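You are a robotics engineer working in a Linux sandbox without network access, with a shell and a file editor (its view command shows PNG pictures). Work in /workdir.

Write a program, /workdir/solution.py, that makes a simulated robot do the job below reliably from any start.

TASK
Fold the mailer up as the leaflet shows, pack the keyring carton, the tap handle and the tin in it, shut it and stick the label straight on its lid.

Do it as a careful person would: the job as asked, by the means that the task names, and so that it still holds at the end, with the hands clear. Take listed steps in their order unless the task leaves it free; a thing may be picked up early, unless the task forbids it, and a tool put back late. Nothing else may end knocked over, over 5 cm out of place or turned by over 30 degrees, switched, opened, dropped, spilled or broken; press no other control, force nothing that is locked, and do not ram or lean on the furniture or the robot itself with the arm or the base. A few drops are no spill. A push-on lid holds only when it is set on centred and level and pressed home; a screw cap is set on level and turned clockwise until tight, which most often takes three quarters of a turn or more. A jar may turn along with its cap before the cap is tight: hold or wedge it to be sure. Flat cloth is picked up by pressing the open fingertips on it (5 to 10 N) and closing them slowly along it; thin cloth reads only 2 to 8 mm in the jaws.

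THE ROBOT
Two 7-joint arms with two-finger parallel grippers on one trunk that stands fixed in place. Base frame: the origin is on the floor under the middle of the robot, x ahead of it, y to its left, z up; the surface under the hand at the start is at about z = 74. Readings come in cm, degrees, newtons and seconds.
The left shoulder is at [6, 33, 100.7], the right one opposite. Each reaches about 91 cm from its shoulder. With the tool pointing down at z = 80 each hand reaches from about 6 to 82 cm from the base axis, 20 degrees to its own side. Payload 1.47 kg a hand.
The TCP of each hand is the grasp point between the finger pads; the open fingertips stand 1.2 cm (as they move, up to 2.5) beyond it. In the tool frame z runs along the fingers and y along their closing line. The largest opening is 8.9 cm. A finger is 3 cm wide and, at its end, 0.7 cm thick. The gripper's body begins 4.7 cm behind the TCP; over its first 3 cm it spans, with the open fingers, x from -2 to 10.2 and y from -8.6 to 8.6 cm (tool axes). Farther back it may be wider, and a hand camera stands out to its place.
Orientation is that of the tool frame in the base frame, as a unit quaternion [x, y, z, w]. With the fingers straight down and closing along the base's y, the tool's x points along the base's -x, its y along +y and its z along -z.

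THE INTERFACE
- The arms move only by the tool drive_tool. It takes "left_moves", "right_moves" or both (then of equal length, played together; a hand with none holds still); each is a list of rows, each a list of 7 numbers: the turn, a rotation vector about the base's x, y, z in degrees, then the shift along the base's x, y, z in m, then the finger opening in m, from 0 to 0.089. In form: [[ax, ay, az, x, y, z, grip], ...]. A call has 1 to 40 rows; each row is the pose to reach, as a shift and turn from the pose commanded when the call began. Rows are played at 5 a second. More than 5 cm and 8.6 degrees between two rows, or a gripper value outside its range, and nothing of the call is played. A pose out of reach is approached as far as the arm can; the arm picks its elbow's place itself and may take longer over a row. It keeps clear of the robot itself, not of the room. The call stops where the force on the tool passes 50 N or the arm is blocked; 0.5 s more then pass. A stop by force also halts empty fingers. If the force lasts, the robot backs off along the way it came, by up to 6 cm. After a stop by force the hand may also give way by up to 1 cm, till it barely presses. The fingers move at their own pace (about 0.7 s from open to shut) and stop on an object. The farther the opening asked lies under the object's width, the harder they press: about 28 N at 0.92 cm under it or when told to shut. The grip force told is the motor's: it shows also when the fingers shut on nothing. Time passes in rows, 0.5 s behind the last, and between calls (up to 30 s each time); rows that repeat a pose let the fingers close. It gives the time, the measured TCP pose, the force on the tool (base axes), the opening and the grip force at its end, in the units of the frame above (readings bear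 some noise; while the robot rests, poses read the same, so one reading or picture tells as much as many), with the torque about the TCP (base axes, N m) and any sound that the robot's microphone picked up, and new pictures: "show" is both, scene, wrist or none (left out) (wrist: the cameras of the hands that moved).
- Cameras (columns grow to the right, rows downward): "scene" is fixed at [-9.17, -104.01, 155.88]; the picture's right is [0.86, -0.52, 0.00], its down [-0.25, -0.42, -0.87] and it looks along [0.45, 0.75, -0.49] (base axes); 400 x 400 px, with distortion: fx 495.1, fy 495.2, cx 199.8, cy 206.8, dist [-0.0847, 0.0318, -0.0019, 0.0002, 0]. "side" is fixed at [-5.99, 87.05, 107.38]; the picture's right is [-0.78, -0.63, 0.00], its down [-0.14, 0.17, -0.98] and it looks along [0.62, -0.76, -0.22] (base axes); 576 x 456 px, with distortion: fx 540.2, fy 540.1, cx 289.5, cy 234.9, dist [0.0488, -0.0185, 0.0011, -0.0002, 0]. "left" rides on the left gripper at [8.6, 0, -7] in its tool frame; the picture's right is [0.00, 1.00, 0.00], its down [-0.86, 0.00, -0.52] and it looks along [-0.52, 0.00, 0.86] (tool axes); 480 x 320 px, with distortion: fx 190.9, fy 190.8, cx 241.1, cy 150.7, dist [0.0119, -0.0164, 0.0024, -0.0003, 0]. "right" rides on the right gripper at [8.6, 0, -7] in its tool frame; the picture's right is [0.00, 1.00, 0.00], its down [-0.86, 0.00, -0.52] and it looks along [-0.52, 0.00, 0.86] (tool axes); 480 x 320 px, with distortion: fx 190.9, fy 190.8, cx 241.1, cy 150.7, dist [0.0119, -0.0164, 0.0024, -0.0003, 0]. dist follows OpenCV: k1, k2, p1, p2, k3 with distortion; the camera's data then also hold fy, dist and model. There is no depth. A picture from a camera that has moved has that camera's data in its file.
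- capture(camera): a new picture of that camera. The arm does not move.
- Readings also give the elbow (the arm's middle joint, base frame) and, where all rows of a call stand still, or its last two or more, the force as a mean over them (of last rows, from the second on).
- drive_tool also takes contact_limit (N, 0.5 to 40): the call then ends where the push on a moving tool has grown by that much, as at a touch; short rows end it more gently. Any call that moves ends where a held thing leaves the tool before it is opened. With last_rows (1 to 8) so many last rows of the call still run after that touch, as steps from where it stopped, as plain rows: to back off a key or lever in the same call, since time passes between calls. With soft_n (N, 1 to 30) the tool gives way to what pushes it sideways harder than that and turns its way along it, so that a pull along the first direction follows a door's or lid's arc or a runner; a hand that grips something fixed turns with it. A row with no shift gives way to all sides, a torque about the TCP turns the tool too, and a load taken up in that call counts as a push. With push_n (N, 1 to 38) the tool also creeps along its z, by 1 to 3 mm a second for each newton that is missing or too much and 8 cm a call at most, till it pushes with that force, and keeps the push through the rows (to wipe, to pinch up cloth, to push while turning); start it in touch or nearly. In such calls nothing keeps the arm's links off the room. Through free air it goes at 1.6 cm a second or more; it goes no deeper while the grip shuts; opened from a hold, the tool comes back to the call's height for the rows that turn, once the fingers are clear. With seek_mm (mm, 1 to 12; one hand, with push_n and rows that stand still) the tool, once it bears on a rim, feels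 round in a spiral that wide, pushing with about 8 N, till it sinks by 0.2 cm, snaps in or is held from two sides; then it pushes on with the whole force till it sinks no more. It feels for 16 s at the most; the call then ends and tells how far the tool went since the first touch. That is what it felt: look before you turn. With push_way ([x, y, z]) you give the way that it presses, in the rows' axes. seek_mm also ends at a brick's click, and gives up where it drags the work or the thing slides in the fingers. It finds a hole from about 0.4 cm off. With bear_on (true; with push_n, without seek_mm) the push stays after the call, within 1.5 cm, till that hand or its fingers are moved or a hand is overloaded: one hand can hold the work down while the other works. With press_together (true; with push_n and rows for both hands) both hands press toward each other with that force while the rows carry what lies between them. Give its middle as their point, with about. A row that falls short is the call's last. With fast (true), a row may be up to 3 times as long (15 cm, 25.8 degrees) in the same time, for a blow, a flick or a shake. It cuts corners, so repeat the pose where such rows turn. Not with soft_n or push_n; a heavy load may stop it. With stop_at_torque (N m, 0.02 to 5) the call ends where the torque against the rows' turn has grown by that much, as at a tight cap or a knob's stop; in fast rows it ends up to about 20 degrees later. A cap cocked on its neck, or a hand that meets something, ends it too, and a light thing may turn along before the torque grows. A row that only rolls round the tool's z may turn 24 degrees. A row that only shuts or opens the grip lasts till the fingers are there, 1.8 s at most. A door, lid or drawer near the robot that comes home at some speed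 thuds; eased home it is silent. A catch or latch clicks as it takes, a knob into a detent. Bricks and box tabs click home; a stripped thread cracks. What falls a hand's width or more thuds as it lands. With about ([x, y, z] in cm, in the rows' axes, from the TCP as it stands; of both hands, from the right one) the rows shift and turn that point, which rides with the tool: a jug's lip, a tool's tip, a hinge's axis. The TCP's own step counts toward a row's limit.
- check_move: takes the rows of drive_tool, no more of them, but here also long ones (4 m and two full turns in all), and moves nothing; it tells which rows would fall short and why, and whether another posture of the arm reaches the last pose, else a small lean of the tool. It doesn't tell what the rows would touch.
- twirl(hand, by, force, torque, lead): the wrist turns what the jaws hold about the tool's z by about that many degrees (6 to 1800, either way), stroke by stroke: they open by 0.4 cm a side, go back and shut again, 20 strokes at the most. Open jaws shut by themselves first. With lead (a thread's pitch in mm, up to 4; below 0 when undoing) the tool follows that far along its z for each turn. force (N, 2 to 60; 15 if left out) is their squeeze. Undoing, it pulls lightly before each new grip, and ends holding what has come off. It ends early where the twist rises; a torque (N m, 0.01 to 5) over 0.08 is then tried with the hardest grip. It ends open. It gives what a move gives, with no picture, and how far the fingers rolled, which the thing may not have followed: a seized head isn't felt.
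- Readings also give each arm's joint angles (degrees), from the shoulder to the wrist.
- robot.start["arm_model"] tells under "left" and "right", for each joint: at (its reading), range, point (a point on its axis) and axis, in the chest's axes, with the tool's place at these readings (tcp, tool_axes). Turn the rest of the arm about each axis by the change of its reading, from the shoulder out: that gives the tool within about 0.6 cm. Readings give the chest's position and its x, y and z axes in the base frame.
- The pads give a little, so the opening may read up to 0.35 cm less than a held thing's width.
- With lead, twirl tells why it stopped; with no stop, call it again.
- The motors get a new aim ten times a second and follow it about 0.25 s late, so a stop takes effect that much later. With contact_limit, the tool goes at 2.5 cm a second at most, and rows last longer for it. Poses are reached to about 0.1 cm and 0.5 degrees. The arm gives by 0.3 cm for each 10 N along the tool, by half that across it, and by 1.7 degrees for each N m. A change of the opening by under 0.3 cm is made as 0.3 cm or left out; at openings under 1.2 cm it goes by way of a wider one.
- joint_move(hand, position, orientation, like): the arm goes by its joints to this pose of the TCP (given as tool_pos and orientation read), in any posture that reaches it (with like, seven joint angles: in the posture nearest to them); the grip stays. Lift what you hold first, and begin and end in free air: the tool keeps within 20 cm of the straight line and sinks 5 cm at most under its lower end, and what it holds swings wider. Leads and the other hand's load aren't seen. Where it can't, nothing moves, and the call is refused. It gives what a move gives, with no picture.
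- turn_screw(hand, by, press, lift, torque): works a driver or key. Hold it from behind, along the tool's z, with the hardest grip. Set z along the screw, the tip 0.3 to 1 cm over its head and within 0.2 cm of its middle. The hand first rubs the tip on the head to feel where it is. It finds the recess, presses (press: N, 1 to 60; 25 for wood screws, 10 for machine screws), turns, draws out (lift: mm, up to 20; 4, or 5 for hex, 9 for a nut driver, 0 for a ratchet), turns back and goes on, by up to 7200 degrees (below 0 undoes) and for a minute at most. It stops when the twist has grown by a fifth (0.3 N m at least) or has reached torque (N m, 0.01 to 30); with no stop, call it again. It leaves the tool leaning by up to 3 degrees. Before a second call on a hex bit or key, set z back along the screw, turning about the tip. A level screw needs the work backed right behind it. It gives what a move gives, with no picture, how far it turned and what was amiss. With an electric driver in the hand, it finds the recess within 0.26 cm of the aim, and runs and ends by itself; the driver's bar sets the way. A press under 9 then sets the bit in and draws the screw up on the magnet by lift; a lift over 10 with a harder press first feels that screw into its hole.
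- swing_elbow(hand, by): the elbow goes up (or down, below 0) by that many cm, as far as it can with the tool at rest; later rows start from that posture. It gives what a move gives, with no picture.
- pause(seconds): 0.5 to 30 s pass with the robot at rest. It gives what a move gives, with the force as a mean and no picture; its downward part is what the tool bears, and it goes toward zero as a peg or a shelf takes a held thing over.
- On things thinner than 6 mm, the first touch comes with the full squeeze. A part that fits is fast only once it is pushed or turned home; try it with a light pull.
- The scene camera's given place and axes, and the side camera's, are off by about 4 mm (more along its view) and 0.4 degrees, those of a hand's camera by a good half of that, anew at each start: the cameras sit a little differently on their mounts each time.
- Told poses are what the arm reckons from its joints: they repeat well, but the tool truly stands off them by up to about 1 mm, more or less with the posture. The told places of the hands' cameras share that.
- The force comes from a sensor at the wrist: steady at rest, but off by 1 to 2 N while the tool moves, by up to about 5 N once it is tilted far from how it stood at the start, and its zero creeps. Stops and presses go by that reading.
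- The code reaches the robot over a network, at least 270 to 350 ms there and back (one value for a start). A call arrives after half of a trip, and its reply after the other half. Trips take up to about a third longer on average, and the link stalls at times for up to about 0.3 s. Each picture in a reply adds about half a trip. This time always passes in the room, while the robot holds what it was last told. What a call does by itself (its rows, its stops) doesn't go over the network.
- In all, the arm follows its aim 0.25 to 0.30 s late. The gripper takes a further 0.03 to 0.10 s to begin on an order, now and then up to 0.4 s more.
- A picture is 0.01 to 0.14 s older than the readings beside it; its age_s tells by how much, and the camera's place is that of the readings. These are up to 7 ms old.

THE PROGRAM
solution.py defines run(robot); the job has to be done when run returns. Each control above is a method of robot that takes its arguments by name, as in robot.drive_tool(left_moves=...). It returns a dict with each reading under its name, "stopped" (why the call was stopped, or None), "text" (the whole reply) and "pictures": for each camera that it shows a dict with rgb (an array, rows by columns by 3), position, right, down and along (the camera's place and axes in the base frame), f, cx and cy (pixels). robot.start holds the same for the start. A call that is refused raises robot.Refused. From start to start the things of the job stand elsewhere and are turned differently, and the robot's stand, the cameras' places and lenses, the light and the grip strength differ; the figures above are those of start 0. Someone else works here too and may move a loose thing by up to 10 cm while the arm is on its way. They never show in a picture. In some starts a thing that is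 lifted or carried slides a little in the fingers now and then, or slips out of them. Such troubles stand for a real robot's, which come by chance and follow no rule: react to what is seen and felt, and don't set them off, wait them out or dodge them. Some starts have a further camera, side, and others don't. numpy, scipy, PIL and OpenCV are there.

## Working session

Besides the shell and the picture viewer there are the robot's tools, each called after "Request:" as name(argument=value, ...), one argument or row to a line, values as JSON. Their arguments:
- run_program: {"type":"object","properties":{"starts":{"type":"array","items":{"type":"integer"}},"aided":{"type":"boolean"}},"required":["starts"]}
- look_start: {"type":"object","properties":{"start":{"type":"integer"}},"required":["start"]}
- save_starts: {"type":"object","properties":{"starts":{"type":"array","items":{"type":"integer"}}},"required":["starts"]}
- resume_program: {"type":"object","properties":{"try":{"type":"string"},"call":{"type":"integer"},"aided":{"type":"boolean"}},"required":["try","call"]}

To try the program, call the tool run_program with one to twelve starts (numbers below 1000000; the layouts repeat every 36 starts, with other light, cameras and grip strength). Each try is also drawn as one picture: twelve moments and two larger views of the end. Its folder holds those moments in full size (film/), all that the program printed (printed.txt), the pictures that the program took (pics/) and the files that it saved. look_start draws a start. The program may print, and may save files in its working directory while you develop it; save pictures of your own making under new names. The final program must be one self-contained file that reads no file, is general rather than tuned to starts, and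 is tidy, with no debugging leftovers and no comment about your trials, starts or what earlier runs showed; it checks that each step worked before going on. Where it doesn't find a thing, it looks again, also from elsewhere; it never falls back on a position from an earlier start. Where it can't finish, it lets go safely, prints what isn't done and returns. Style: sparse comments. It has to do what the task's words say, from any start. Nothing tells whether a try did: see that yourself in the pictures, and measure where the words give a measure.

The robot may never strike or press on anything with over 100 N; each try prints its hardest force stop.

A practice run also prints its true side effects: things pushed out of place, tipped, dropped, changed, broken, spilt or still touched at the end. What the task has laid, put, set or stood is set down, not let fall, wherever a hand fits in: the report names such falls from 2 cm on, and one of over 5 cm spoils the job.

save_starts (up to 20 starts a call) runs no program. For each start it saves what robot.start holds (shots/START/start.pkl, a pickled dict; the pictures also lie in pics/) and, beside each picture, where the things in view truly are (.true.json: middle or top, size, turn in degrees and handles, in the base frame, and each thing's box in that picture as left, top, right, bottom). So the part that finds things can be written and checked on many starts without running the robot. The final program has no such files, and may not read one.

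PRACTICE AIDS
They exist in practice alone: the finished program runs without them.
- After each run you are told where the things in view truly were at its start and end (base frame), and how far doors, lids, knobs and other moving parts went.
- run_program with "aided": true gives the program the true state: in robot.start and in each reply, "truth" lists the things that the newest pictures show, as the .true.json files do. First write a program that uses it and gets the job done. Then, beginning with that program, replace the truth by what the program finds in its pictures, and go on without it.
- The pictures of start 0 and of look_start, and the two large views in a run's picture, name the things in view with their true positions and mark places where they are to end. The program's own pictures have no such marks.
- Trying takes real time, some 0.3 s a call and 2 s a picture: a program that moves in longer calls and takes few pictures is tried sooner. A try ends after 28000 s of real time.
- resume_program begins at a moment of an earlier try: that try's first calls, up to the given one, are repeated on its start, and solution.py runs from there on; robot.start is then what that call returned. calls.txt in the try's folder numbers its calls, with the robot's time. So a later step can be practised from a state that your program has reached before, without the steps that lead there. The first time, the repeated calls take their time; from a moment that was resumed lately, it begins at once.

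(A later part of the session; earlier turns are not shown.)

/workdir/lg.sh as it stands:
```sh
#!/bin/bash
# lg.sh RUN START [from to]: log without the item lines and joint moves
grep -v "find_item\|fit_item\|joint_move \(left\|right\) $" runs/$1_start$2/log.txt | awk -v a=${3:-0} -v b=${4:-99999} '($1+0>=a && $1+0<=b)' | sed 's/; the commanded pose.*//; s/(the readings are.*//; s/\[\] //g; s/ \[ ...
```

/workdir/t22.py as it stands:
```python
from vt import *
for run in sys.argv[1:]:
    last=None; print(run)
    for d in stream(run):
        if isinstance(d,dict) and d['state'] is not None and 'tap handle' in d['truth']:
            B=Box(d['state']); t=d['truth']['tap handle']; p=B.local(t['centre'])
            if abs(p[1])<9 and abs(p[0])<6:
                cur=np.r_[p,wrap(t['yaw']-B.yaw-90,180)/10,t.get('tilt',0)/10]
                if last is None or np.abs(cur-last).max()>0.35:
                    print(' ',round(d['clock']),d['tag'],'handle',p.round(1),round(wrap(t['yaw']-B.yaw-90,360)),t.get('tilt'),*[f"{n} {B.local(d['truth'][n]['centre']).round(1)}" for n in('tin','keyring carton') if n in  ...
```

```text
truly, at the start (base frame, cm): mailer middle [55.8, -6.6, 74.1], turned -59.0 degrees; keyring carton middle [67.0, 23.9, 74.8], turned 77.0 degrees; mailer inside top [56.2, -6.3, 74.3], turned -59.0 degrees; tap handle middle [55.5, 22.9, 74.9], turned 61.0 degrees; tin middle [81.8, 26.1, 74.9], turned 96.0 degrees; label middle [71.0, -33.9, 81.6], turned -89.0 degrees; mailer front wall middle [48.6, -11.0, 74.1], turned to 0.0 degrees (shut 90.0, open 0.0); mailer right front ear middle [54.5, -20.5, 74.1], turned to -0.0 degrees (shut 90.0, open 0.0); mailer left front ear middle [42.8, -1.3, 74.1], turned to -0.0 degrees (shut 90.0, open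 0.0); mailer left inner wall middle [45.4, 10.6, 74.1], turned to -0.0 degrees (shut 90.0, open 0.0); mailer left wall top middle [47.3, 7.5, 74.1], turned to -0.0 degrees (shut 90.0, open 0.0); mailer right outer wall middle [62.5, -17.4, 74.1], turned to -0.0 degrees (shut 90.0, open 0.0); mailer left outer wall middle [49.2, 4.3, 74.1], turned to -0.0 degrees (shut 90.0, open 0.0); mailer right wall top middle [64.4, -20.6, 74.1], turned to -0.0 degrees (shut 90.0, open 0.0); mailer left back ear middle [57.2, 7.4, 74.1], turned to 0.0 degrees (shut 90.0, open 0.0); mailer back wall middle [63.2, -2.1, 74.1], turned to -0.0 degrees (shut 90.0, open 0.0)
truly, at the end (base frame, cm): mailer middle [51.3, 15.5, 74.1], turned -88.0 degrees; keyring carton middle [60.0, 43.4, 74.8], turned 75.0 degrees; mailer inside top [51.7, 15.5, 74.3], turned -88.0 degrees; tap handle middle [48.0, 49.6, 74.9], turned 63.0 degrees; tin middle [67.2, 35.7, 74.9], turned 97.0 degrees; label middle [71.0, -33.9, 81.6], turned -89.0 degrees; mailer right inner wall middle [51.7, 2.0, 82.5], turned to -2.5 degrees (shut 90.0, open 0.0); mailer right lid wing middle [57.5, 4.9, 85.9], turned to 0.1 degrees (shut 90.0, open 0.0); mailer left lid wing middle [56.9, 26.3, 85.9], turned to 0.9 degrees (shut 90.0, open 0.0); mailer right wall top middle [51.7, 1.1, 78.9], turned to 65.9 degrees (shut 90.0, open 0.0); mailer left front ear middle [44.8, 26.5, 77.2], turned to 0.0 degrees (shut 90.0, open 0.0); mailer right front ear middle [47.5, 6.4, 78.0], turned to 91.1 degrees (shut 90.0, open 0.0); mailer right outer wall middle [51.7, 3.5, 76.4], turned to 40.7 degrees (shut 90.0, open 0.0); mailer tuck flap middle [57.7, 15.6, 93.9], turned to 0.0 degrees (shut 90.0, open 0.0); mailer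 left inner wall middle [50.8, 35.6, 74.2], turned to 0.4 degrees (shut 90.0, open 0.0); mailer left wall top middle [50.9, 31.9, 74.2], turned to -0.5 degrees (shut 90.0, open 0.0)
truly, parts that move: mailer front wall turns from 90 (shut) to 0 (open) degrees: 0 at the start, 0 to 131 on the way, 71.1 at the end; mailer right front ear turns from 90 (shut) to 0 (open) degrees: -0 at the start, -0 to 172 on the way, 91.1 at the end; mailer left front ear turns from 90 (shut) to 0 (open) degrees: -0 at the start, -0 to -0 on the way, 0 at the end; mailer left inner wall turns from 90 (shut) to 0 (open) degrees: -0 at the start, -0 to 1.1 on the way, 0.4 at the end; mailer left wall top turns from 90 (shut) to 0 (open) degrees: -0 at the start, -1 to 1 on the way, -0.5 at the end; mailer right outer wall turns from 90 (shut) to 0 (open) degrees: -0 at the start, -0.5 to 82.2 on the way, 40.7 at the end; mailer left outer wall turns from 90 (shut) to 0 (open) degrees: -0 at the start, -0 to 0.5 on the way, 0.1 at the end; mailer right wall top turns from 90 (shut) to 0 (open) degrees: -0 at the start, -1 to 118.4 on the way, 65.9 at the end
891 Stopped, because the crease ('inner', -1) doesn't stay bent. Not done: folding the mailer, packing, shutting the lid, labelling.

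start 224: the program ran to its end; ended at 1135 s after 561 calls; force stops 2, the hardest at 55 N; side effects: none; picture: runs/074_start224/film.png
truly, at the start (base frame, cm): mailer middle [52.8, 5.1, 74.1], turned -121.0 degrees; keyring carton middle [45.3, 33.2, 74.8], turned 26.0 degrees; mailer inside top [53.2, 4.9, 74.3], turned -121.0 degrees; tap handle middle [35.3, 21.1, 74.9], turned 70.0 degrees; tin middle [55.1, 40.8, 74.9], turned -163.0 degrees; label middle [63.2, -29.9, 81.6], turned -125.0 degrees; mailer right wall top middle [44.4, -9.0, 74.1], turned to -0.0 degrees (shut 90.0, open 0.0); mailer right inner wall middle [42.5, -12.1, 74.1], turned to -0.0 degrees (shut 90.0, open 0.0); mailer right outer wall middle [46.3, -5.8, 74.1], turned to -0.0 degrees (shut 90.0, open 0.0); mailer right back ear middle [54.3, -8.8, 74.1], turned to 0.0 degrees (shut 90.0, open 0.0); mailer right front ear middle [39.9, -0.2, 74.1], turned to -0.0 degrees (shut 90.0, open 0.0); mailer right lid wing middle [61.9, -12.7, 74.1], turned to 0.0 degrees (shut 90.0, open 0.0); mailer back wall middle [60.2, 0.8, 74.1], turned to -0.0 degrees (shut 90.0, open 0.0); mailer front wall middle [45.5, 9.5, 74.1], turned to 0.0 degrees (shut 90.0, open 0.0); mailer lid middle [67.4, -3.5, 74.1], turned to -0.0 degrees (shut 90.0, open 0.0); mailer tuck flap middle [74.3, -7.7, 74.1], turned to -0.0 degrees (shut 90.0, open 0.0)
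truly, at the end (base frame, cm): mailer middle [53.6, 7.5, 74.1], turned -93.0 degrees; keyring carton middle [53.9, 7.7, 75.1], turned -2.0 degrees; mailer inside top [54.0, 7.5, 74.3], turned -93.0 degrees; tap handle middle [52.8, 7.9, 78.7], turned 88.0 degrees; tin middle [53.0, 7.6, 76.9], turned -165.0 degrees; label middle [63.2, -29.9, 81.6], turned -125.0 degrees; mailer left lid wing middle [60.3, 16.5, 86.3], turned to 65.9 degrees (shut 90.0, open 0.0); mailer right wall top middle [53.2, -1.5, 81.0], turned to 82.3 degrees (shut 90.0, open 0.0); mailer left wall top middle [54.1, 16.6, 81.0], turned to 81.8 degrees (shut 90.0, open 0.0); mailer right lid wing middle [61.3, -3.5, 84.9], turned to -1.4 degrees (shut 90.0, open 0.0); mailer right front ear middle [50.3, -1.3, 77.4], turned to 89.5 degrees (shut 90.0, open 0.0); mailer left front ear middle [51.2, 16.7, 77.4], turned to 89.5 degrees (shut 90.0, open 0.0); mailer right outer wall middle [53.2, -1.8, 77.6], turned to 89.6 degrees (shut 90.0, open 0.0); mailer right inner wall middle [53.2, -1.1, 77.7], turned to 97.0 degrees (shut 90.0, open 0.0); mailer left outer wall middle [54.1, 16.9, 77.6], turned to 89.6 degrees (shut 90.0, open 0.0); mailer left inner wall middle [54.1, 16.2, 77.7], turned to 97.5 degrees (shut 90.0, open 0.0)
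truly, parts that move: mailer right wall top turns from 90 (shut) to 0 (open) degrees: -0 at the start, -1 to 99 on the way, 82.3 at the end; mailer right inner wall turns from 90 (shut) to 0 (open) degrees: -0 at the start, -0 to 109.6 on the way, 97 at the end; mailer right outer wall turns from 90 (shut) to 0 (open) degrees: -0 at the start, -0.5 to 90.4 on the way, 89.6 at the end; mailer right back ear turns from 90 (shut) to 0 (open) degrees: 0 at the start, -78.1 to 162.5 on the way, 89.5 at the end; mailer right front ear turns from 90 (shut) to 0 (open) degrees: -0 at the start, -0 to 171 on the way, 89.5 at the end; mailer right lid wing turns from 90 (shut) to 0 (open) degrees: 0 at the start, -7.8 to 0.1 on the way, -1.4 at the end; mailer back wall turns from 90 (shut) to 0 (open) degrees: -0 at the start, -0 to 162.6 on the way, 89.8 at the end; mailer front wall turns from 90 (shut) to 0 (open) degrees: 0 at the start, 0 to 132.2 on the way, 89.9 at the end
1135 Stopped, because the crease ('wing', -1) doesn't stay bent. Not done: shutting the lid, labelling.

start 226: the program ran to its end; ended at 1140 s after 538 calls; force stops 0; side effects: none; picture: runs/074_start226/film.png
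truly, at the start (base frame, cm): mailer middle [40.2, 6.9, 74.1], turned -119.0 degrees; keyring carton middle [59.7, 43.7, 74.8], turned 33.0 degrees; mailer inside top [40.5, 6.7, 74.3], turned -119.0 degrees; tap handle middle [65.8, 30.8, 74.9], turned -15.0 degrees; tin middle [34.0, 43.7, 74.9], turned 114.0 degrees; label middle [51.2, -27.4, 81.6], turned -65.0 degrees; mailer right back ear middle [42.2, -7.0, 74.1], turned to 0.0 degrees (shut 90.0, open 0.0); mailer right outer wall middle [34.1, -4.3, 74.1], turned to -0.0 degrees (shut 90.0, open 0.0); mailer right wall top middle [32.3, -7.6, 74.1], turned to -0.0 degrees (shut 90.0, open 0.0); mailer right inner wall middle [30.6, -10.8, 74.1], turned to -0.0 degrees (shut 90.0, open 0.0); mailer right lid wing middle [49.9, -10.5, 74.1], turned to 0.0 degrees (shut 90.0, open 0.0); mailer back wall middle [47.7, 2.8, 74.1], turned to -0.0 degrees (shut 90.0, open 0.0); mailer right front ear middle [27.4, 1.0, 74.1], turned to -0.0 degrees (shut 90.0, open 0.0); mailer lid middle [55.1, -1.2, 74.1], turned to -0.0 degrees (shut 90.0, open 0.0); mailer front wall middle [32.7, 11.0, 74.1], turned to 0.0 degrees (shut 90.0, open 0.0); mailer left inner wall middle [49.8, 24.6, 74.1], turned to -0.0 degrees (shut 90.0, open 0.0)
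truly, at the end (base frame, cm): mailer middle [45.4, 18.9, 74.1], turned -105.0 degrees; keyring carton middle [45.9, 18.4, 75.1], turned -15.0 degrees; mailer inside top [45.8, 18.8, 74.3], turned -105.0 degrees; tap handle middle [44.9, 18.8, 78.7], turned -108.0 degrees; tin middle [44.7, 18.8, 76.9], turned 111.0 degrees; label middle [45.0, 16.6, 80.9], turned -104.0 degrees; mailer right wall top middle [43.0, 10.2, 81.0], turned to 90.2 degrees (shut 90.0, open 0.0); mailer left wall top middle [47.7, 27.6, 80.9], turned to 93.0 degrees (shut 90.0, open 0.0); mailer right front ear middle [40.2, 10.9, 77.4], turned to 89.5 degrees (shut 90.0, open 0.0); mailer right outer wall middle [42.9, 9.8, 77.6], turned to 89.6 degrees (shut 90.0, open 0.0); mailer right lid wing middle [43.4, 10.9, 78.2], turned to 90.3 degrees (shut 90.0, open 0.0); mailer right inner wall middle [43.1, 10.5, 77.6], turned to 89.2 degrees (shut 90.0, open 0.0); mailer left front ear middle [44.9, 28.3, 77.4], turned to 89.5 degrees (shut 90.0, open 0.0); mailer left outer wall middle [47.8, 27.9, 77.6], turned to 89.6 degrees (shut 90.0, open 0.0); mailer left lid wing middle [47.7, 26.7, 78.2], turned to 91.4 degrees (shut 90.0, open 0.0); mailer right back ear middle [45.8, 9.4, 77.4], turned to 89.5 degrees (shut 90.0, open 0.0)
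truly, parts that move: mailer right back ear turns from 90 (shut) to 0 (open) degrees: 0 at the start, -66.4 to 157.6 on the way, 89.5 at the end; mailer right outer wall turns from 90 (shut) to 0 (open) degrees: -0 at the start, -1 to 90.4 on the way, 89.6 at the end; mailer right wall top turns from 90 (shut) to 0 (open) degrees: -0 at the start, -0.9 to 99.2 on the way, 90.2 at the end; mailer right inner wall turns from 90 (shut) to 0 (open) degrees: -0 at the start, -0 to 108.7 on the way, 89.2 at the end; mailer right lid wing turns from 90 (shut) to 0 (open) degrees: 0 at the start, 0 to 164.2 on the way, 90.3 at the end; mailer back wall turns from 90 (shut) to 0 (open) degrees: -0 at the start, -0 to 158.9 on the way, 91.1 at the end; mailer right front ear turns from 90 (shut) to 0 (open) degrees: -0 at the start, -0 to 171.7 on the way, 89.5 at the end; mailer lid turns from 90 (shut) to 0 (open) degrees: -0 at the start, -3.2 to 91.5 on the way, 91.5 at the end
1140 The mailer is packed, shut and labelled.

start 227: the program ran to its end; ended at 1027 s after 488 calls; force stops 0; side effects: none; picture: runs/074_start227/film.png
truly, at the start (base frame, cm): mailer middle [41.1, 7.0, 74.1], turned -99.0 degrees; keyring carton middle [61.5, 28.3, 74.8], turned -3.0 degrees; mailer inside top [41.5, 6.9, 74.3], turned -99.0 degrees; tap handle middle [46.3, 40.0, 74.9], turned 150.0 degrees; tin middle [47.0, 51.6, 74.9], turned 59.0 degrees; label middle [51.3, -24.9, 81.6], turned -122.0 degrees; mailer right back ear middle [47.7, -5.4, 74.1], turned to 0.0 degrees (shut 90.0, open 0.0); mailer right outer wall middle [39.2, -5.6, 74.1], turned to -0.0 degrees (shut 90.0, open 0.0); mailer back wall middle [49.6, 5.7, 74.1], turned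 to -0.0 degrees (shut 90.0, open 0.0); mailer right wall top middle [38.6, -9.3, 74.1], turned to -0.0 degrees (shut 90.0, open 0.0); mailer right lid wing middle [56.2, -6.2, 74.1], turned to 0.0 degrees (shut 90.0, open 0.0); mailer right inner wall middle [38.1, -12.9, 74.1], turned to -0.0 degrees (shut 90.0, open 0.0); mailer lid middle [57.9, 4.4, 74.1], turned to -0.0 degrees (shut 90.0, open 0.0); mailer right front ear middle [31.1, -2.9, 74.1], turned to -0.0 degrees (shut 90.0, open 0.0); mailer front wall middle [32.7, 8.3, 74.1], turned to 0.0 degrees (shut 90.0, open 0.0); mailer left back ear middle [51.2, 16.8, 74.1], turned to 0.0 degrees (shut 90.0, open 0.0)
truly, at the end (base frame, cm): mailer middle [46.6, 15.9, 74.1], turned -96.0 degrees; keyring carton middle [47.2, 15.7, 75.1], turned -6.0 degrees; mailer inside top [47.0, 15.9, 74.3], turned -96.0 degrees; tap handle middle [45.8, 16.3, 78.7], turned 85.0 degrees; tin middle [45.9, 16.0, 76.9], turned 27.0 degrees; label middle [46.7, 13.9, 80.9], turned -97.0 degrees; mailer left wall top middle [47.5, 24.9, 80.9], turned to 93.3 degrees (shut 90.0, open 0.0); mailer right wall top middle [45.7, 7.0, 80.9], turned to 91.8 degrees (shut 90.0, open 0.0); mailer left front ear middle [44.6, 25.2, 77.4], turned to 89.5 degrees (shut 90.0, open 0.0); mailer right front ear middle [42.8, 7.3, 77.4], turned to 89.5 degrees (shut 90.0, open 0.0); mailer left outer wall middle [47.6, 25.2, 77.6], turned to 89.6 degrees (shut 90.0, open 0.0); mailer left lid wing middle [47.6, 24.0, 78.2], turned to 92.3 degrees (shut 90.0, open 0.0); mailer left inner wall middle [47.5, 24.5, 77.6], turned to 86.1 degrees (shut 90.0, open 0.0); mailer right outer wall middle [45.6, 6.6, 77.6], turned to 89.6 degrees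 (shut 90.0, open 0.0); mailer right lid wing middle [46.0, 7.9, 78.2], turned to 93.8 degrees (shut 90.0, open 0.0); mailer right inner wall middle [45.7, 7.3, 77.6], turned to 87.6 degrees (shut 90.0, open 0.0)
truly, parts that move: mailer right back ear turns from 90 (shut) to 0 (open) degrees: 0 at the start, -68.2 to 158.9 on the way, 89.5 at the end; mailer right outer wall turns from 90 (shut) to 0 (open) degrees: -0 at the start, -0.8 to 90.4 on the way, 89.6 at the end; mailer back wall turns from 90 (shut) to 0 (open) degrees: -0 at the start, -0 to 159.4 on the way, 91.1 at the end; mailer right wall top turns from 90 (shut) to 0 (open) degrees: -0 at the start, -1 to 99.1 on the way, 91.8 at the end; mailer right lid wing turns from 90 (shut) to 0 (open) degrees: 0 at the start, 0 to 167.2 on the way, 93.8 at the end; mailer right inner wall turns from 90 (shut) to 0 (open) degrees: -0 at the start, -0 to 109.8 on the way, 87.6 at the end; mailer lid turns from 90 (shut) to 0 (open) degrees: -0 at the start, -3.3 to 91.5 on the way, 91.5 at the end; mailer right front ear turns from 90 (shut) to 0 (open) degrees: -0 at the start, -0 to 172 on the way, 89.5 at the end
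1027 The mailer is packed, shut and labelled.

start 228: the program ran to its end; ended at 1084 s after 513 calls; force stops 0; side effects: none; picture: runs/074_start228/film.png
truly, at the start (base frame, cm): mailer middle [49.4, -3.6, 74.1], turned -103.0 degrees; keyring carton middle [63.4, 31.7, 74.8], turned 89.0 degrees; mailer inside top [49.8, -3.7, 74.3], turned -103.0 degrees; tap handle middle [31.6, 21.4, 74.9], turned -103.0 degrees; tin middle [49.2, 30.5, 74.9], turned -37.0 degrees; label middle [44.8, -36.4, 81.6], turned -104.0 degrees; mailer right wall top middle [45.6, -19.7, 74.1], turned to -0.0 degrees (shut 90.0, open 0.0); mailer right outer wall middle [46.4, -16.1, 74.1], turned to -0.0 degrees (shut 90.0, open 0.0); mailer right inner wall middle [44.7, -23.2, 74.1], turned to -0.0 degrees (shut 90.0, open 0.0); mailer right front ear middle [38.6, -12.7, 74.1], turned to -0.0 degrees (shut 90.0, open 0.0); mailer right back ear middle [54.9, -16.5, 74.1], turned to 0.0 degrees (shut 90.0, open 0.0); mailer left inner wall middle [54.0, 15.9, 74.1], turned to -0.0 degrees (shut 90.0, open 0.0); mailer front wall middle [41.1, -1.7, 74.1], turned to 0.0 degrees (shut 90.0, open 0.0); label feeder middle [50.7, -37.8, 77.7], turned -104.0 degrees; mailer left wall top middle [53.2, 12.4, 74.1], turned to -0.0 degrees (shut 90.0, open 0.0); leaflet middle [83.8, 23.6, 87.3], turned -94.0 degrees
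truly, at the end (base frame, cm): mailer middle [47.1, 6.9, 74.1], turned -109.0 degrees; keyring carton middle [47.7, 6.9, 75.1], turned -19.0 degrees; mailer inside top [47.4, 6.8, 74.3], turned -109.0 degrees; tap handle middle [46.2, 7.2, 78.7], turned -114.0 degrees; tin middle [46.6, 7.0, 76.9], turned -39.0 degrees; label middle [46.4, 4.8, 80.9], turned -109.0 degrees; mailer right wall top middle [44.1, -1.6, 80.9], turned to 90.5 degrees (shut 90.0, open 0.0); mailer left wall top middle [50.0, 15.5, 80.9], turned to 93.5 degrees (shut 90.0, open 0.0); mailer right front ear middle [41.4, -0.6, 77.4], turned to 89.4 degrees (shut 90.0, open 0.0); mailer right outer wall middle [44.0, -1.9, 77.6], turned to 89.6 degrees (shut 90.0, open 0.0); mailer right lid wing middle [44.6, -0.8, 78.2], turned to 91.0 degrees (shut 90.0, open 0.0); mailer right inner wall middle [44.2, -1.2, 77.6], turned to 88.8 degrees (shut 90.0, open 0.0); mailer left front ear middle [47.2, 16.4, 77.4], turned to 89.5 degrees (shut 90.0, open 0.0); mailer left outer wall middle [50.1, 15.8, 77.6], turned to 89.6 degrees (shut 90.0, open 0.0); mailer left lid wing middle [49.9, 14.6, 78.2], turned to 90.8 degrees (shut 90.0, open 0.0); mailer right back ear middle [46.8, -2.5, 77.4], turned to 89.5 degrees (shut 90.0, open 0.0)
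truly, parts that move: mailer right wall top turns from 90 (shut) to 0 (open) degrees: -0 at the start, -1.1 to 98.8 on the way, 90.5 at the end; mailer right outer wall turns from 90 (shut) to 0 (open) degrees: -0 at the start, -0.1 to 90.4 on the way, 89.6 at the end; mailer right inner wall turns from 90 (shut) to 0 (open) degrees: -0 at the start, -0 to 108.8 on the way, 88.8 at the end; mailer right front ear turns from 90 (shut) to 0 (open) degrees: -0 at the start, -0 to 172 on the way, 89.4 at the end; mailer right back ear turns from 90 (shut) to 0 (open) degrees: 0 at the start, -76.6 to 162 on the way, 89.5 at the end; mailer left inner wall turns from 90 (shut) to 0 (open) degrees: -0 at the start, -0.1 to 109.8 on the way, 85.9 at the end; mailer front wall turns from 90 (shut) to 0 (open) degrees: 0 at the start, 0 to 127.5 on the way, 89.3 at the end; mailer left wall top turns from 90 (shut) to 0 (open) degrees: -0 at the start, -1.1 to 98.9 on the way, 93.5 at the end
1084 The mailer is packed, shut and labelled.

start 229: the program ran to its end; ended at 1037 s after 491 calls; force stops 0; side effects: none; picture: runs/074_start229/film.png
truly, at the start (base frame, cm): mailer middle [51.9, -17.2, 74.1], turned -89.0 degrees; keyring carton middle [78.0, 8.1, 74.8], turned 130.0 degrees; mailer inside top [52.3, -17.2, 74.3], turned -89.0 degrees; tap handle middle [62.8, 6.7, 74.9], turned -32.0 degrees; tin middle [71.9, 27.9, 74.9], turned -97.0 degrees; label middle [65.7, -47.6, 81.6], turned -94.0 degrees; mailer left inner wall middle [51.5, 2.9, 74.1], turned to -0.0 degrees (shut 90.0, open 0.0); mailer left wall top middle [51.6, -0.7, 74.1], turned to -0.0 degrees (shut 90.0, open 0.0); mailer right front ear middle [43.8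, -28.6, 74.1], turned to -0.0 degrees (shut 90.0, open 0.0); mailer left outer wall middle [51.7, -4.4, 74.1], turned to -0.0 degrees (shut 90.0, open 0.0); mailer left front ear middle [43.3, -6.1, 74.1], turned to -0.0 degrees (shut 90.0, open 0.0); mailer front wall middle [43.4, -17.4, 74.1], turned to -0.0 degrees (shut 90.0, open 0.0); mailer right outer wall middle [52.2, -29.9, 74.1], turned to -0.0 degrees (shut 90.0, open 0.0); mailer right wall top middle [52.3, -33.7, 74.1], turned to -0.0 degrees (shut 90.0, open 0.0); mailer right inner wall middle [52.4, -37.3, 74.1], turned to -0.0 degrees (shut 90.0, open 0.0); mailer left back ear middle [60.1, -5.7, 74.1], turned to 0.0 degrees (shut 90.0, open 0.0)
truly, at the end (base frame, cm): mailer middle [49.8, -9.1, 74.1], turned -97.0 degrees; keyring carton middle [50.4, -9.1, 75.1], turned -7.0 degrees; mailer inside top [50.2, -9.2, 74.3], turned -97.0 degrees; tap handle middle [48.9, -9.3, 78.7], turned -101.0 degrees; tin middle [49.4, -9.2, 76.9], turned -97.0 degrees; label middle [49.6, -11.3, 80.9], turned -96.0 degrees; mailer left wall top middle [50.9, -0.2, 80.9], turned to 93.4 degrees (shut 90.0, open 0.0); mailer right wall top middle [48.6, -18.1, 80.9], turned to 92.6 degrees (shut 90.0, open 0.0); mailer left front ear middle [48.1, 0.2, 77.4], turned to 89.5 degrees (shut 90.0, open 0.0); mailer right front ear middle [45.7, -17.7, 77.4], turned to 89.5 degrees (shut 90.0, open 0.0); mailer left outer wall middle [51.0, 0.1, 77.6], turned to 89.6 degrees (shut 90.0, open 0.0); mailer left lid wing middle [51.0, -1.1, 78.2], turned to 90.9 degrees (shut 90.0, open 0.0); mailer right outer wall middle [48.5, -18.4, 77.6], turned to 89.6 degrees (shut 90.0, open 0.0); mailer right lid wing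 middle [48.9, -17.2, 78.2], turned to 90.9 degrees (shut 90.0, open 0.0); mailer left inner wall middle [50.9, -0.6, 77.6], turned to 86.0 degrees (shut 90.0, open 0.0); mailer right inner wall middle [48.6, -17.7, 77.6], turned to 86.8 degrees (shut 90.0, open 0.0)
truly, parts that move: mailer left inner wall turns from 90 (shut) to 0 (open) degrees: -0 at the start, -0 to 109.4 on the way, 86 at the end; mailer left wall top turns from 90 (shut) to 0 (open) degrees: -0 at the start, -1.1 to 99.3 on the way, 93.4 at the end; mailer right front ear turns from 90 (shut) to 0 (open) degrees: -0 at the start, -0 to 172 on the way, 89.5 at the end; mailer left outer wall turns from 90 (shut) to 0 (open) degrees: -0 at the start, -0.6 to 90.4 on the way, 89.6 at the end; mailer left front ear turns from 90 (shut) to 0 (open) degrees: -0 at the start, -0 to 172 on the way, 89.5 at the end; mailer front wall turns from 90 (shut) to 0 (open) degrees: -0 at the start, -0 to 131 on the way, 89.3 at the end; mailer right outer wall turns from 90 (shut) to 0 (open) degrees: -0 at the start, -0.1 to 90.4 on the way, 89.6 at the end; mailer right wall top turns from 90 (shut) to 0 (open) degrees: -0 at the start, -1 to 99.1 on the way, 92.6 at the end
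1037 The mailer is packed, shut and labelled.

start 231: the program ran to its end; ended at 1121 s after 519 calls; force stops 1, the hardest at 50 N; side effects: none; picture: runs/074_start231/film.png
truly, at the start (base frame, cm): mailer middle [47.0, 2.5, 74.1], turned -91.0 degrees; keyring carton middle [62.4, 24.8, 74.8], turned -9.0 degrees; mailer inside top [47.4, 2.5, 74.3], turned -91.0 degrees; tap handle middle [35.5, 32.9, 74.9], turned -113.0 degrees; tin middle [51.9, 33.7, 74.9], turned 73.0 degrees; label middle [41.0, -33.7, 81.6], turned -58.0 degrees; mailer right outer wall middle [46.7, -10.3, 74.1], turned to -0.0 degrees (shut 90.0, open 0.0); mailer left inner wall middle [47.5, 22.6, 74.1], turned to -0.0 degrees (shut 90.0, open 0.0); mailer right wall top middle [46.7, -14.0, 74.1], turned to -0.0 degrees (shut 90.0, open 0.0); mailer right front ear middle [38.4, -8.6, 74.1], turned to -0.0 degrees (shut 90.0, open 0.0); mailer right inner wall middle [46.6, -17.7, 74.1], turned to -0.0 degrees (shut 90.0, open 0.0); mailer left wall top middle [47.4, 18.9, 74.1], turned to -0.0 degrees (shut 90.0, open 0.0); mailer right back ear middle [55.2, -9.0, 74.1], turned to 0.0 degrees (shut 90.0, open 0.0); mailer left outer wall middle [47.3, 15.2, 74.1], turned to -0.0 degrees (shut 90.0, open 0.0); mailer front wall middle [38.5, 2.7, 74.1], turned to 0.0 degrees (shut 90.0, open 0.0); mailer left back ear middle [55.7, 13.5, 74.1], turned to 0.0 degrees (shut 90.0, open 0.0)
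truly, at the end (base frame, cm): mailer middle [50.2, 15.8, 74.1], turned -93.0 degrees; keyring carton middle [50.9, 15.7, 75.1], turned -3.0 degrees; mailer inside top [50.6, 15.8, 74.3], turned -93.0 degrees; tap handle middle [50.1, 15.6, 78.7], turned -95.0 degrees; tin middle [50.4, 15.8, 76.9], turned 73.0 degrees; label middle [50.5, 14.0, 80.9], turned -92.0 degrees; mailer right wall top middle [49.7, 6.8, 80.9], turned to 91.8 degrees (shut 90.0, open 0.0); mailer left wall top middle [50.6, 24.8, 80.9], turned to 93.2 degrees (shut 90.0, open 0.0); mailer right front ear middle [46.8, 6.9, 77.4], turned to 89.4 degrees (shut 90.0, open 0.0); mailer left front ear middle [47.7, 24.9, 77.4], turned to 89.5 degrees (shut 90.0, open 0.0); mailer right outer wall middle [49.7, 6.4, 77.6], turned to 89.6 degrees (shut 90.0, open 0.0); mailer left outer wall middle [50.6, 25.1, 77.6], turned to 89.6 degrees (shut 90.0, open 0.0); mailer right lid wing middle [50.0, 7.8, 78.2], turned to 94.7 degrees (shut 90.0, open 0.0); mailer right inner wall middle [49.7, 7.2, 77.6], turned to 87.6 degrees (shut 90.0, open 0.0); mailer left lid wing middle [50.8, 23.8, 78.2], turned to 93.2 degrees (shut 90.0, open 0.0); mailer left inner wall middle [50.6, 24.4, 77.6], turned to 86.2 degrees (shut 90.0, open 0.0)
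truly, parts that move: mailer right outer wall turns from 90 (shut) to 0 (open) degrees: -0 at the start, -1 to 90.4 on the way, 89.6 at the end; mailer left inner wall turns from 90 (shut) to 0 (open) degrees: -0 at the start, -0 to 110 on the way, 86.2 at the end; mailer right wall top turns from 90 (shut) to 0 (open) degrees: -0 at the start, -1 to 99.1 on the way, 91.8 at the end; mailer right front ear turns from 90 (shut) to 0 (open) degrees: -0 at the start, -0 to 167.5 on the way, 89.4 at the end; mailer right inner wall turns from 90 (shut) to 0 (open) degrees: -0 at the start, -0 to 109.7 on the way, 87.6 at the end; mailer left wall top turns from 90 (shut) to 0 (open) degrees: -0 at the start, -0.9 to 99.2 on the way, 93.2 at the end; mailer right back ear turns from 90 (shut) to 0 (open) degrees: 0 at the start, -66.6 to 161.6 on the way, 89.5 at the end; mailer left outer wall turns from 90 (shut) to 0 (open) degrees: -0 at the start, -0.4 to 90.4 on the way, 89.6 at the end
1121 The mailer is packed, shut and labelled.

start 234: the program ran to its end; ended at 1118 s after 513 calls; force stops 0; side effects: none; picture: runs/074_start234/film.png
truly, at the start (base frame, cm): mailer middle [43.9, 7.8, 74.1], turned -75.0 degrees; keyring carton middle [60.9, 45.2, 74.8], turned -44.0 degrees; mailer inside top [44.3, 7.9, 74.3], turned -75.0 degrees; tap handle middle [42.2, 46.8, 74.9], turned -79.0 degrees; tin middle [51.5, 33.9, 74.9], turned -31.0 degrees; label middle [56.8, -15.5, 81.6], turned -107.0 degrees; mailer right outer wall middle [47.2, -4.5, 74.1], turned to -0.0 degrees (shut 90.0, open 0.0); mailer right wall top middle [48.2, -8.1, 74.1], turned to -0.0 degrees (shut 90.0, open 0.0); mailer right front ear middle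 [38.7, -5.2, 74.1], turned to -0.0 degrees (shut 90.0, open 0.0); mailer right back ear middle [55.0, -0.8, 74.1], turned to 0.0 degrees (shut 90.0, open 0.0); mailer right inner wall middle [49.2, -11.6, 74.1], turned to -0.0 degrees (shut 90.0, open 0.0); mailer front wall middle [35.7, 5.6, 74.1], turned to 0.0 degrees (shut 90.0, open 0.0); mailer back wall middle [52.1, 10.1, 74.1], turned to -0.0 degrees (shut 90.0, open 0.0); mailer right lid wing middle [63.0, 2.0, 74.1], turned to 0.0 degrees (shut 90.0, open 0.0); label feeder middle [62.6, -17.2, 77.7], turned -107.0 degrees; mailer lid middle [60.2, 12.3, 74.1], turned to -0.0 degrees (shut 90.0, open 0.0)
truly, at the end (base frame, cm): mailer middle [44.9, 16.9, 74.1], turned -108.0 degrees; keyring carton middle [45.4, 16.7, 75.1], turned -17.0 degrees; mailer inside top [45.3, 16.7, 74.3], turned -108.0 degrees; tap handle middle [44.5, 16.8, 78.7], turned -109.0 degrees; tin middle [44.9, 16.9, 76.9], turned -65.0 degrees; label middle [44.4, 14.9, 80.9], turned -107.0 degrees; mailer right wall top middle [42.2, 8.3, 80.9], turned to 92.1 degrees (shut 90.0, open 0.0); mailer left wall top middle [47.7, 25.5, 80.9], turned to 93.5 degrees (shut 90.0, open 0.0); mailer right front ear middle [39.4, 9.2, 77.4], turned to 89.5 degrees (shut 90.0, open 0.0); mailer right outer wall middle [42.1, 8.0, 77.6], turned to 89.6 degrees (shut 90.0, open 0.0); mailer right lid wing middle [42.7, 9.1, 78.2], turned to 93.6 degrees (shut 90.0, open 0.0); mailer right inner wall middle [42.3, 8.6, 77.6], turned to 87.3 degrees (shut 90.0, open 0.0); mailer left front ear middle [44.9, 26.3, 77.4], turned to 89.5 degrees (shut 90.0, open 0.0); mailer right back ear middle [44.9, 7.4, 77.4], turned to 89.5 degrees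 (shut 90.0, open 0.0); mailer left outer wall middle [47.8, 25.8, 77.6], turned to 89.6 degrees (shut 90.0, open 0.0); mailer left lid wing middle [47.6, 24.5, 78.2], turned to 93.3 degrees (shut 90.0, open 0.0)
truly, parts that move: mailer right outer wall turns from 90 (shut) to 0 (open) degrees: -0 at the start, -0.7 to 90.4 on the way, 89.6 at the end; mailer right wall top turns from 90 (shut) to 0 (open) degrees: -0 at the start, -1 to 99.3 on the way, 92.1 at the end; mailer right front ear turns from 90 (shut) to 0 (open) degrees: -0 at the start, -0 to 169.3 on the way, 89.5 at the end; mailer right back ear turns from 90 (shut) to 0 (open) degrees: 0 at the start, -65.7 to 160.3 on the way, 89.5 at the end; mailer right inner wall turns from 90 (shut) to 0 (open) degrees: -0 at the start, -0 to 109 on the way, 87.3 at the end; mailer front wall turns from 90 (shut) to 0 (open) degrees: 0 at the start, 0 to 130 on the way, 89.3 at the end; mailer back wall turns from 90 (shut) to 0 (open) degrees: -0 at the start, -0 to 158.6 on the way, 91.1 at the end; mailer right lid wing turns from 90 (shut) to 0 (open) degrees: 0 at the start, 0 to 169.7 on the way, 93.6 at the end
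1118 The mailer is packed, shut and labelled.

start 235: the program ran to its end; ended at 1079 s after 535 calls; force stops 1, the hardest at 50 N; side effects: none; picture: runs/074_start235/film.png
truly, at the start (base frame, cm): mailer middle [52.1, -5.1, 74.1], turned -100.0 degrees; keyring carton middle [70.3, 28.2, 74.8], turned -60.0 degrees; mailer inside top [52.5, -5.2, 74.3], turned -100.0 degrees; tap handle middle [52.6, 32.6, 74.9], turned 124.0 degrees; tin middle [45.9, 13.3, 74.9], turned 172.0 degrees; label middle [55.2, -44.4, 81.6], turned -58.0 degrees; mailer right front ear middle [41.8, -14.7, 74.1], turned to -0.0 degrees (shut 90.0, open 0.0); mailer right wall top middle [49.1, -21.3, 74.1], turned to -0.0 degrees (shut 90.0, open 0.0); mailer right outer wall middle [49.8, -17.7, 74.1], turned to -0.0 degrees (shut 90.0, open 0.0); mailer right inner wall middle [48.5, -24.9, 74.1], turned to -0.0 degrees (shut 90.0, open 0.0); mailer left front ear middle [45.8, 7.5, 74.1], turned to -0.0 degrees (shut 90.0, open 0.0); mailer left inner wall middle [55.6, 14.7, 74.1], turned to -0.0 degrees (shut 90.0, open 0.0); mailer left wall top middle [55.0, 11.1, 74.1], turned to -0.0 degrees (shut 90.0, open 0.0); mailer front wall middle [43.7, -3.6, 74.1], turned to 0.0 degrees (shut 90.0, open 0.0); mailer right back ear middle [58.3, -17.7, 74.1], turned to 0.0 degrees (shut 90.0, open 0.0); mailer left outer wall middle [54.3, 7.4, 74.1], turned to -0.0 degrees (shut 90.0, open 0.0)
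truly, at the end (base frame, cm): mailer middle [50.0, 11.7, 74.1], turned -80.0 degrees; keyring carton middle [50.6, 11.8, 75.1], turned -170.0 degrees; mailer inside top [50.4, 11.7, 74.3], turned -80.0 degrees; tap handle middle [49.4, 11.9, 78.7], turned 102.0 degrees; tin middle [50.0, 11.7, 76.9], turned -156.0 degrees; label middle [50.3, 9.7, 80.9], turned -81.0 degrees; mailer right wall top middle [51.6, 2.8, 80.9], turned to 92.1 degrees (shut 90.0, open 0.0); mailer left wall top middle [48.4, 20.5, 80.9], turned to 92.5 degrees (shut 90.0, open 0.0); mailer right front ear middle [48.7, 2.3, 77.4], turned to 89.5 degrees (shut 90.0, open 0.0); mailer left front ear middle [45.5, 20.0, 77.4], turned to 89.5 degrees (shut 90.0, open 0.0); mailer right outer wall middle [51.6, 2.4, 77.6], turned to 89.6 degrees (shut 90.0, open 0.0); mailer right lid wing middle [51.6, 3.8, 78.2], turned to 94.0 degrees (shut 90.0, open 0.0); mailer left outer wall middle [48.4, 20.9, 77.6], turned to 89.6 degrees (shut 90.0, open 0.0); mailer right inner wall middle [51.5, 3.1, 77.6], turned to 87.3 degrees (shut 90.0, open 0.0); mailer left lid wing middle [48.8, 19.7, 78.2], turned to 91.6 degrees (shut 90.0, open 0.0); mailer left inner wall middle [48.5, 20.2, 77.6], turned to 86.9 degrees (shut 90.0, open 0.0)
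truly, parts that move: mailer right front ear turns from 90 (shut) to 0 (open) degrees: -0 at the start, -0 to 172 on the way, 89.5 at the end; mailer right wall top turns from 90 (shut) to 0 (open) degrees: -0 at the start, -0.9 to 99 on the way, 92.1 at the end; mailer right outer wall turns from 90 (shut) to 0 (open) degrees: -0 at the start, -0.7 to 90.4 on the way, 89.6 at the end; mailer right inner wall turns from 90 (shut) to 0 (open) degrees: -0 at the start, -0 to 109.8 on the way, 87.3 at the end; mailer left front ear turns from 90 (shut) to 0 (open) degrees: -0 at the start, -0 to 167.8 on the way, 89.5 at the end; mailer left inner wall turns from 90 (shut) to 0 (open) degrees: -0 at the start, -0 to 109.5 on the way, 86.9 at the end; mailer left wall top turns from 90 (shut) to 0 (open) degrees: -0 at the start, -1.2 to 99.1 on the way, 92.5 at the end; mailer front wall turns from 90 (shut) to 0 (open) degrees: 0 at the start, 0 to 131.9 on the way, 89.3 at the end
1079 The mailer is packed, shut and labelled.
```

```bash
cd /workdir; cp -r src keep/v074; W=200 ./lg.sh 074 222 440 900
```

```text
444   fold_back_ear L 0,0,0 -1,0,0 0,0,0
451 LOOK @49.1,13.1,8 q0.97 BW=80 LBE=85?
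467   hold_side L 0,0,0 -3,1,18 -4,2,24
471 LOOK @49.1,13.2,8 q0.95
495   fold_back_ear R 0,0,0 -1,0,0 0,0,0
503 LOOK @49.2,13.3,8 q0.95 BW=77 RBE=85?
518   square_back R 3,-1,1 0,0,0
521 LOOK @49.0,13.2,7 q0.94 BW=94
544   fold_front R -1,0,2 0,-1,0
547 LOOK @49.1,13.3,8 q0.87 err -0.4,0.1,-0.1 FW=73
565   hold_front L -1,1,5g0.3 -3,2,20g0.3
565 LOOK @49.1,13.4,8 q0.83 err -0.2,0.2,-0.2 FW=89
582   fold_front_ear R 0,0,0 1,0,0 0,0,0
584 LOOK @49.1,13.3,8 q0.82 RFE=86(92)
617   lift_side R 0,0,0 -1,-1,4 -2,-8,7 -1,-7,3 0,-5,0 -1,-5,0 1,-2,0 1,-2,1 0,-1,1
626   roll_side R 0,0,1 1,0,1 -1,-1,1 -3,-16,20g6.4
626   STOP stopped in row 4 (right hand):  at 57 N  [0.0, 0.0, 2.0] [1.0, -1.0, 1.0] [-9, 57, 71, 98, -66, 72, -108]
627 Trouble: stopped in row 4 (right hand): the force on the tool passed its limit at 57 N 
630   close_side R 1,-1,1g4.8
640 LOOK @49.8,14.3,8 q0.95 err -0.3,0.0,0.5 ROW=38 RWT=35(66) RIW=37(-2)
652   hold_front L -1,0,3g0.3 -3,3,17g0.3
652 LOOK @49.7,14.6,8 q0.80 err -0.2,0.2,-0.2 FW=88
680   roll_side R 0,-1,0 0,0,0 0,0,0 0,0,0 0,0,0
684 Trouble: the side is not between the fingers
686   close_side R 0,0,0 0,0,0 -1,-4,1g0.3
697 LOOK @50.2,14.7,6 q0.96 ROW=31 RWT=30(59) RIW=27(-4)
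709   hold_front L 0,2,4g0.3 -3,2,18g0.3
709 LOOK @50.1,14.9,6 q0.79 FW=88
726   stand_side R 0,0,0 0,0,0
728 LOOK @50.1,14.8,6 q0.79 ROW=41?
756   roll_side R 0,0,0 0,0,0 0,0,0 0,0,0 0,0,0
760 Trouble: the side is not between the fingers
761   close_side R 0,0,0 0,0,0 1,-2,0g0.3
773 LOOK @50.5,14.9,5 q0.95 err -0.2,0.1,0.6 ROW=31 RWT=33(61) RIW=26(-4)
785   hold_front L -1,0,4g0.3 -4,2,18g0.3
785 LOOK @50.3,15.1,5 q0.78 err -0.1,0.2,-0.2 FW=89
802   stand_side R 0,-1,0 0,0,0
805 LOOK @50.3,15.1,5 q0.77 err -0.2,0.2,0.5 ROW=41?
832   roll_side R 0,0,0 0,0,0 0,0,0 0,0,0 0,0,0
836 Trouble: the side is not between the fingers
838   close_side R 0,0,0 0,0,0 0,-3,0g0.3
849 LOOK @50.8,15.2,3 q0.94 ROW=31 RWT=35(60) RIW=24(-4)
861   hold_front L -1,0,3g0.3 -4,1,18g0.3
861 LOOK @50.7,15.5,4 q0.77 FW=89
878   stand_side R 0,0,0 0,0,0
881 LOOK @50.8,15.4,4 q0.77 ROW=41?
891 Stopped, because the crease ('inner', -1) doesn't stay bent. Not done: folding the mailer, packing, shutting the lid, labelling.
```

```bash
cd /workdir && W=220 ./lg.sh 074 224 780 1140; python3 t22.py 074_start221 | cut -c1-120;  W=160 ./lg.sh 074 221 730 900
```

```text
802   pick_up L 0,0,0 0,0,0 0,0,1g4.9 0,0,0g4.9
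806   bring L 0,0,0g4.9
817   stow L 0,1,0g4.9 0,0,0g4.9 -1,0,0g4.9 0,0,0 0,0,0
821 LOOK @53.0,7.5,-1 q0.59 err -0.4,0.1,-0.4 LWT=94(81) LIW=85(98) LLW=16(65) RWT=94(82) RIW=85(97)
841   pick_up L 0,0,0 0,0,0 0,0,0g5.4 0,0,0g5.4
846   bring L 0,0,0g5.4
855   stow L 0,0,0g5.4 0,0,0g5.4 0,0,1g5.4 0,0,0 0,0,0
859 LOOK @53.1,7.6,-2 q0.59 err -0.3,0.1,-1.6 LWT=94(81) LIW=85(98) LLW=15(65) RWT=94(82) RIW=85(97)
879   pick_up L 0,0,0 0,0,0 0,0,0g2.4 0,0,-1g2.4
883   bring L 0,0,-1g2.4
892   stow L 0,0,0g2.4 0,0,0g2.4 0,0,1g2.4 0,0,0 0,0,0
896 LOOK @52.9,7.6,-3 q0.58 err -0.5,0.2,-1.7 LWT=94(81) LIW=85(98) LLW=16(65) RWT=94(82) RIW=85(97)
912   hold_wall R 0,0,1 1,0,1g1.0 -1,-1,8g1.0
912 LOOK @53.5,7.6,-3 q0.62 BW=71(89) L=13(-35) LIW=85(98) RWT=94(82) RIW=85(98)
929   fold_wing L 1,0,0 0,0,1 1,0,1
932 LOOK @53.5,7.8,-3 q0.70 err -0.2,-0.0,-0.9 BW=71(89) L=13(-35) LIW=85(98) LLW=65? RWT=94(82) RIW=85(98)
956   fold_wing L 1,0,0 0,0,1 0,-1,0
959 LOOK @53.5,7.7,-3 q0.68 BW=71(90) L=12(-35) LIW=85(98) LLW=65? RWT=94(82) RIW=85(98)
979   fold_wing L 1,0,0 0,0,1 1,-1,1
982 LOOK @53.5,7.8,-3 q0.70 BW=71(90) L=12(-35) LIW=85(98) LLW=65? RWT=94(82) RIW=85(98)
1001   fold_wing L 1,-1,0 0,0,1 0,-1,1
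1004 LOOK @53.5,7.7,-3 q0.71 BW=71(90) L=13(-35) LIW=85(98) LLW=65? RWT=94(82) RIW=85(98)
1029   hold_wall L 0,0,0 0,0,0g1.0 -2,2,8g1.0
1029 LOOK @53.6,7.7,-3 q0.73 BW=71(90) L=14(-35) LWT=94(81) LIW=85(99) RIW=85(97)
1050   fold_wing R 0,0,1 1,0,1 0,0,1
1054 LOOK @53.6,7.7,-3 q0.75 BW=71(90) L=14(-36) LWT=94(81) LIW=85(99) RIW=85(97) RLW=-9?
1073   fold_wing R 1,-1,2 1,0,1 0,0,1
1076 LOOK @53.6,7.7,-3 q0.75 BW=70(90) L=13(-36) LWT=94(82) LIW=85(99) RIW=85(97) RLW=-8?
1096   fold_wing R 0,0,1 0,0,1 0,0,0
1099 LOOK @53.6,7.7,-3 q0.75 BW=70(90) L=13(-36) LWT=94(82) LIW=85(99) RIW=85(97) RLW=-7?
1119   fold_wing R 0,0,1 0,0,1 0,0,0
1123 LOOK @53.6,7.8,-3 q0.76 BW=70(90) L=13(-36) LWT=94(82) LIW=85(99) RIW=85(97) RLW=-8?
1135 Stopped, because the crease ('wing', -1) doesn't stay bent. Not done: shutting the lid, labelling.
074_start221
  750 _look look handle [-0.7 -7.6  4.5] -174 32 tin [-0.1 -4.4  2.9] keyring carton [ 0.6 -4.7  1.1]
  750 pack _look handle [-1.2 -2.5  4.5] 176 32 tin [-0.1  0.5  2.9] keyring carton [0.5 0.2 1.1]
  818 hold _look handle [-1.7 -2.4  4.2] 178 29 tin [-0.2  0.9  2.9] keyring carton [0.5 0.1 1.1]
  1008 _look look handle [-2.8 -2.   3.5] -171 35 tin [0.2 1.7 2.9] keyring carton [0.7 0.1 1.1]
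734   bring L 0,0,-1g1.7
743   stow L 0,0,-1g1.7 0,0,0g1.7 0,0,0g1.7 0,0,0 0,0,0
744   joint_move left off11
747   swing left -5 
750 LOOK @42.8,1.8,365 q0.33/0.89
765   hold_wall R 0,0,0 0,0,0g1.0 -2,-3,11g1.0
765 LOOK @42.7,1.8,365 q0.86
787   fold_wing L 0,0,0 -1,0,1 0,0,0
794 LOOK @42.8,1.9,365 q0.91 LLW=92?
818   hold_wall L 1,0,0 0,0,0g1.0 -1,3,9g1.0
818 LOOK @42.9,2.0,365 q0.84
824   joint_move right off19
826   swing right -9 
843   fold_wing R 0,0,-2 0,0,0 0,0,-2
847 LOOK @43.1,2.0,365 q0.84 RLW=93?
871   fold_flap R 0,-1,-3 1,-1,1 0,-1,-3
877 LOOK @43.1,1.9,365 q0.88 L=0 TF=45
889 LOOK @43.0,1.9,365 q0.86 L=1? TF=45
```

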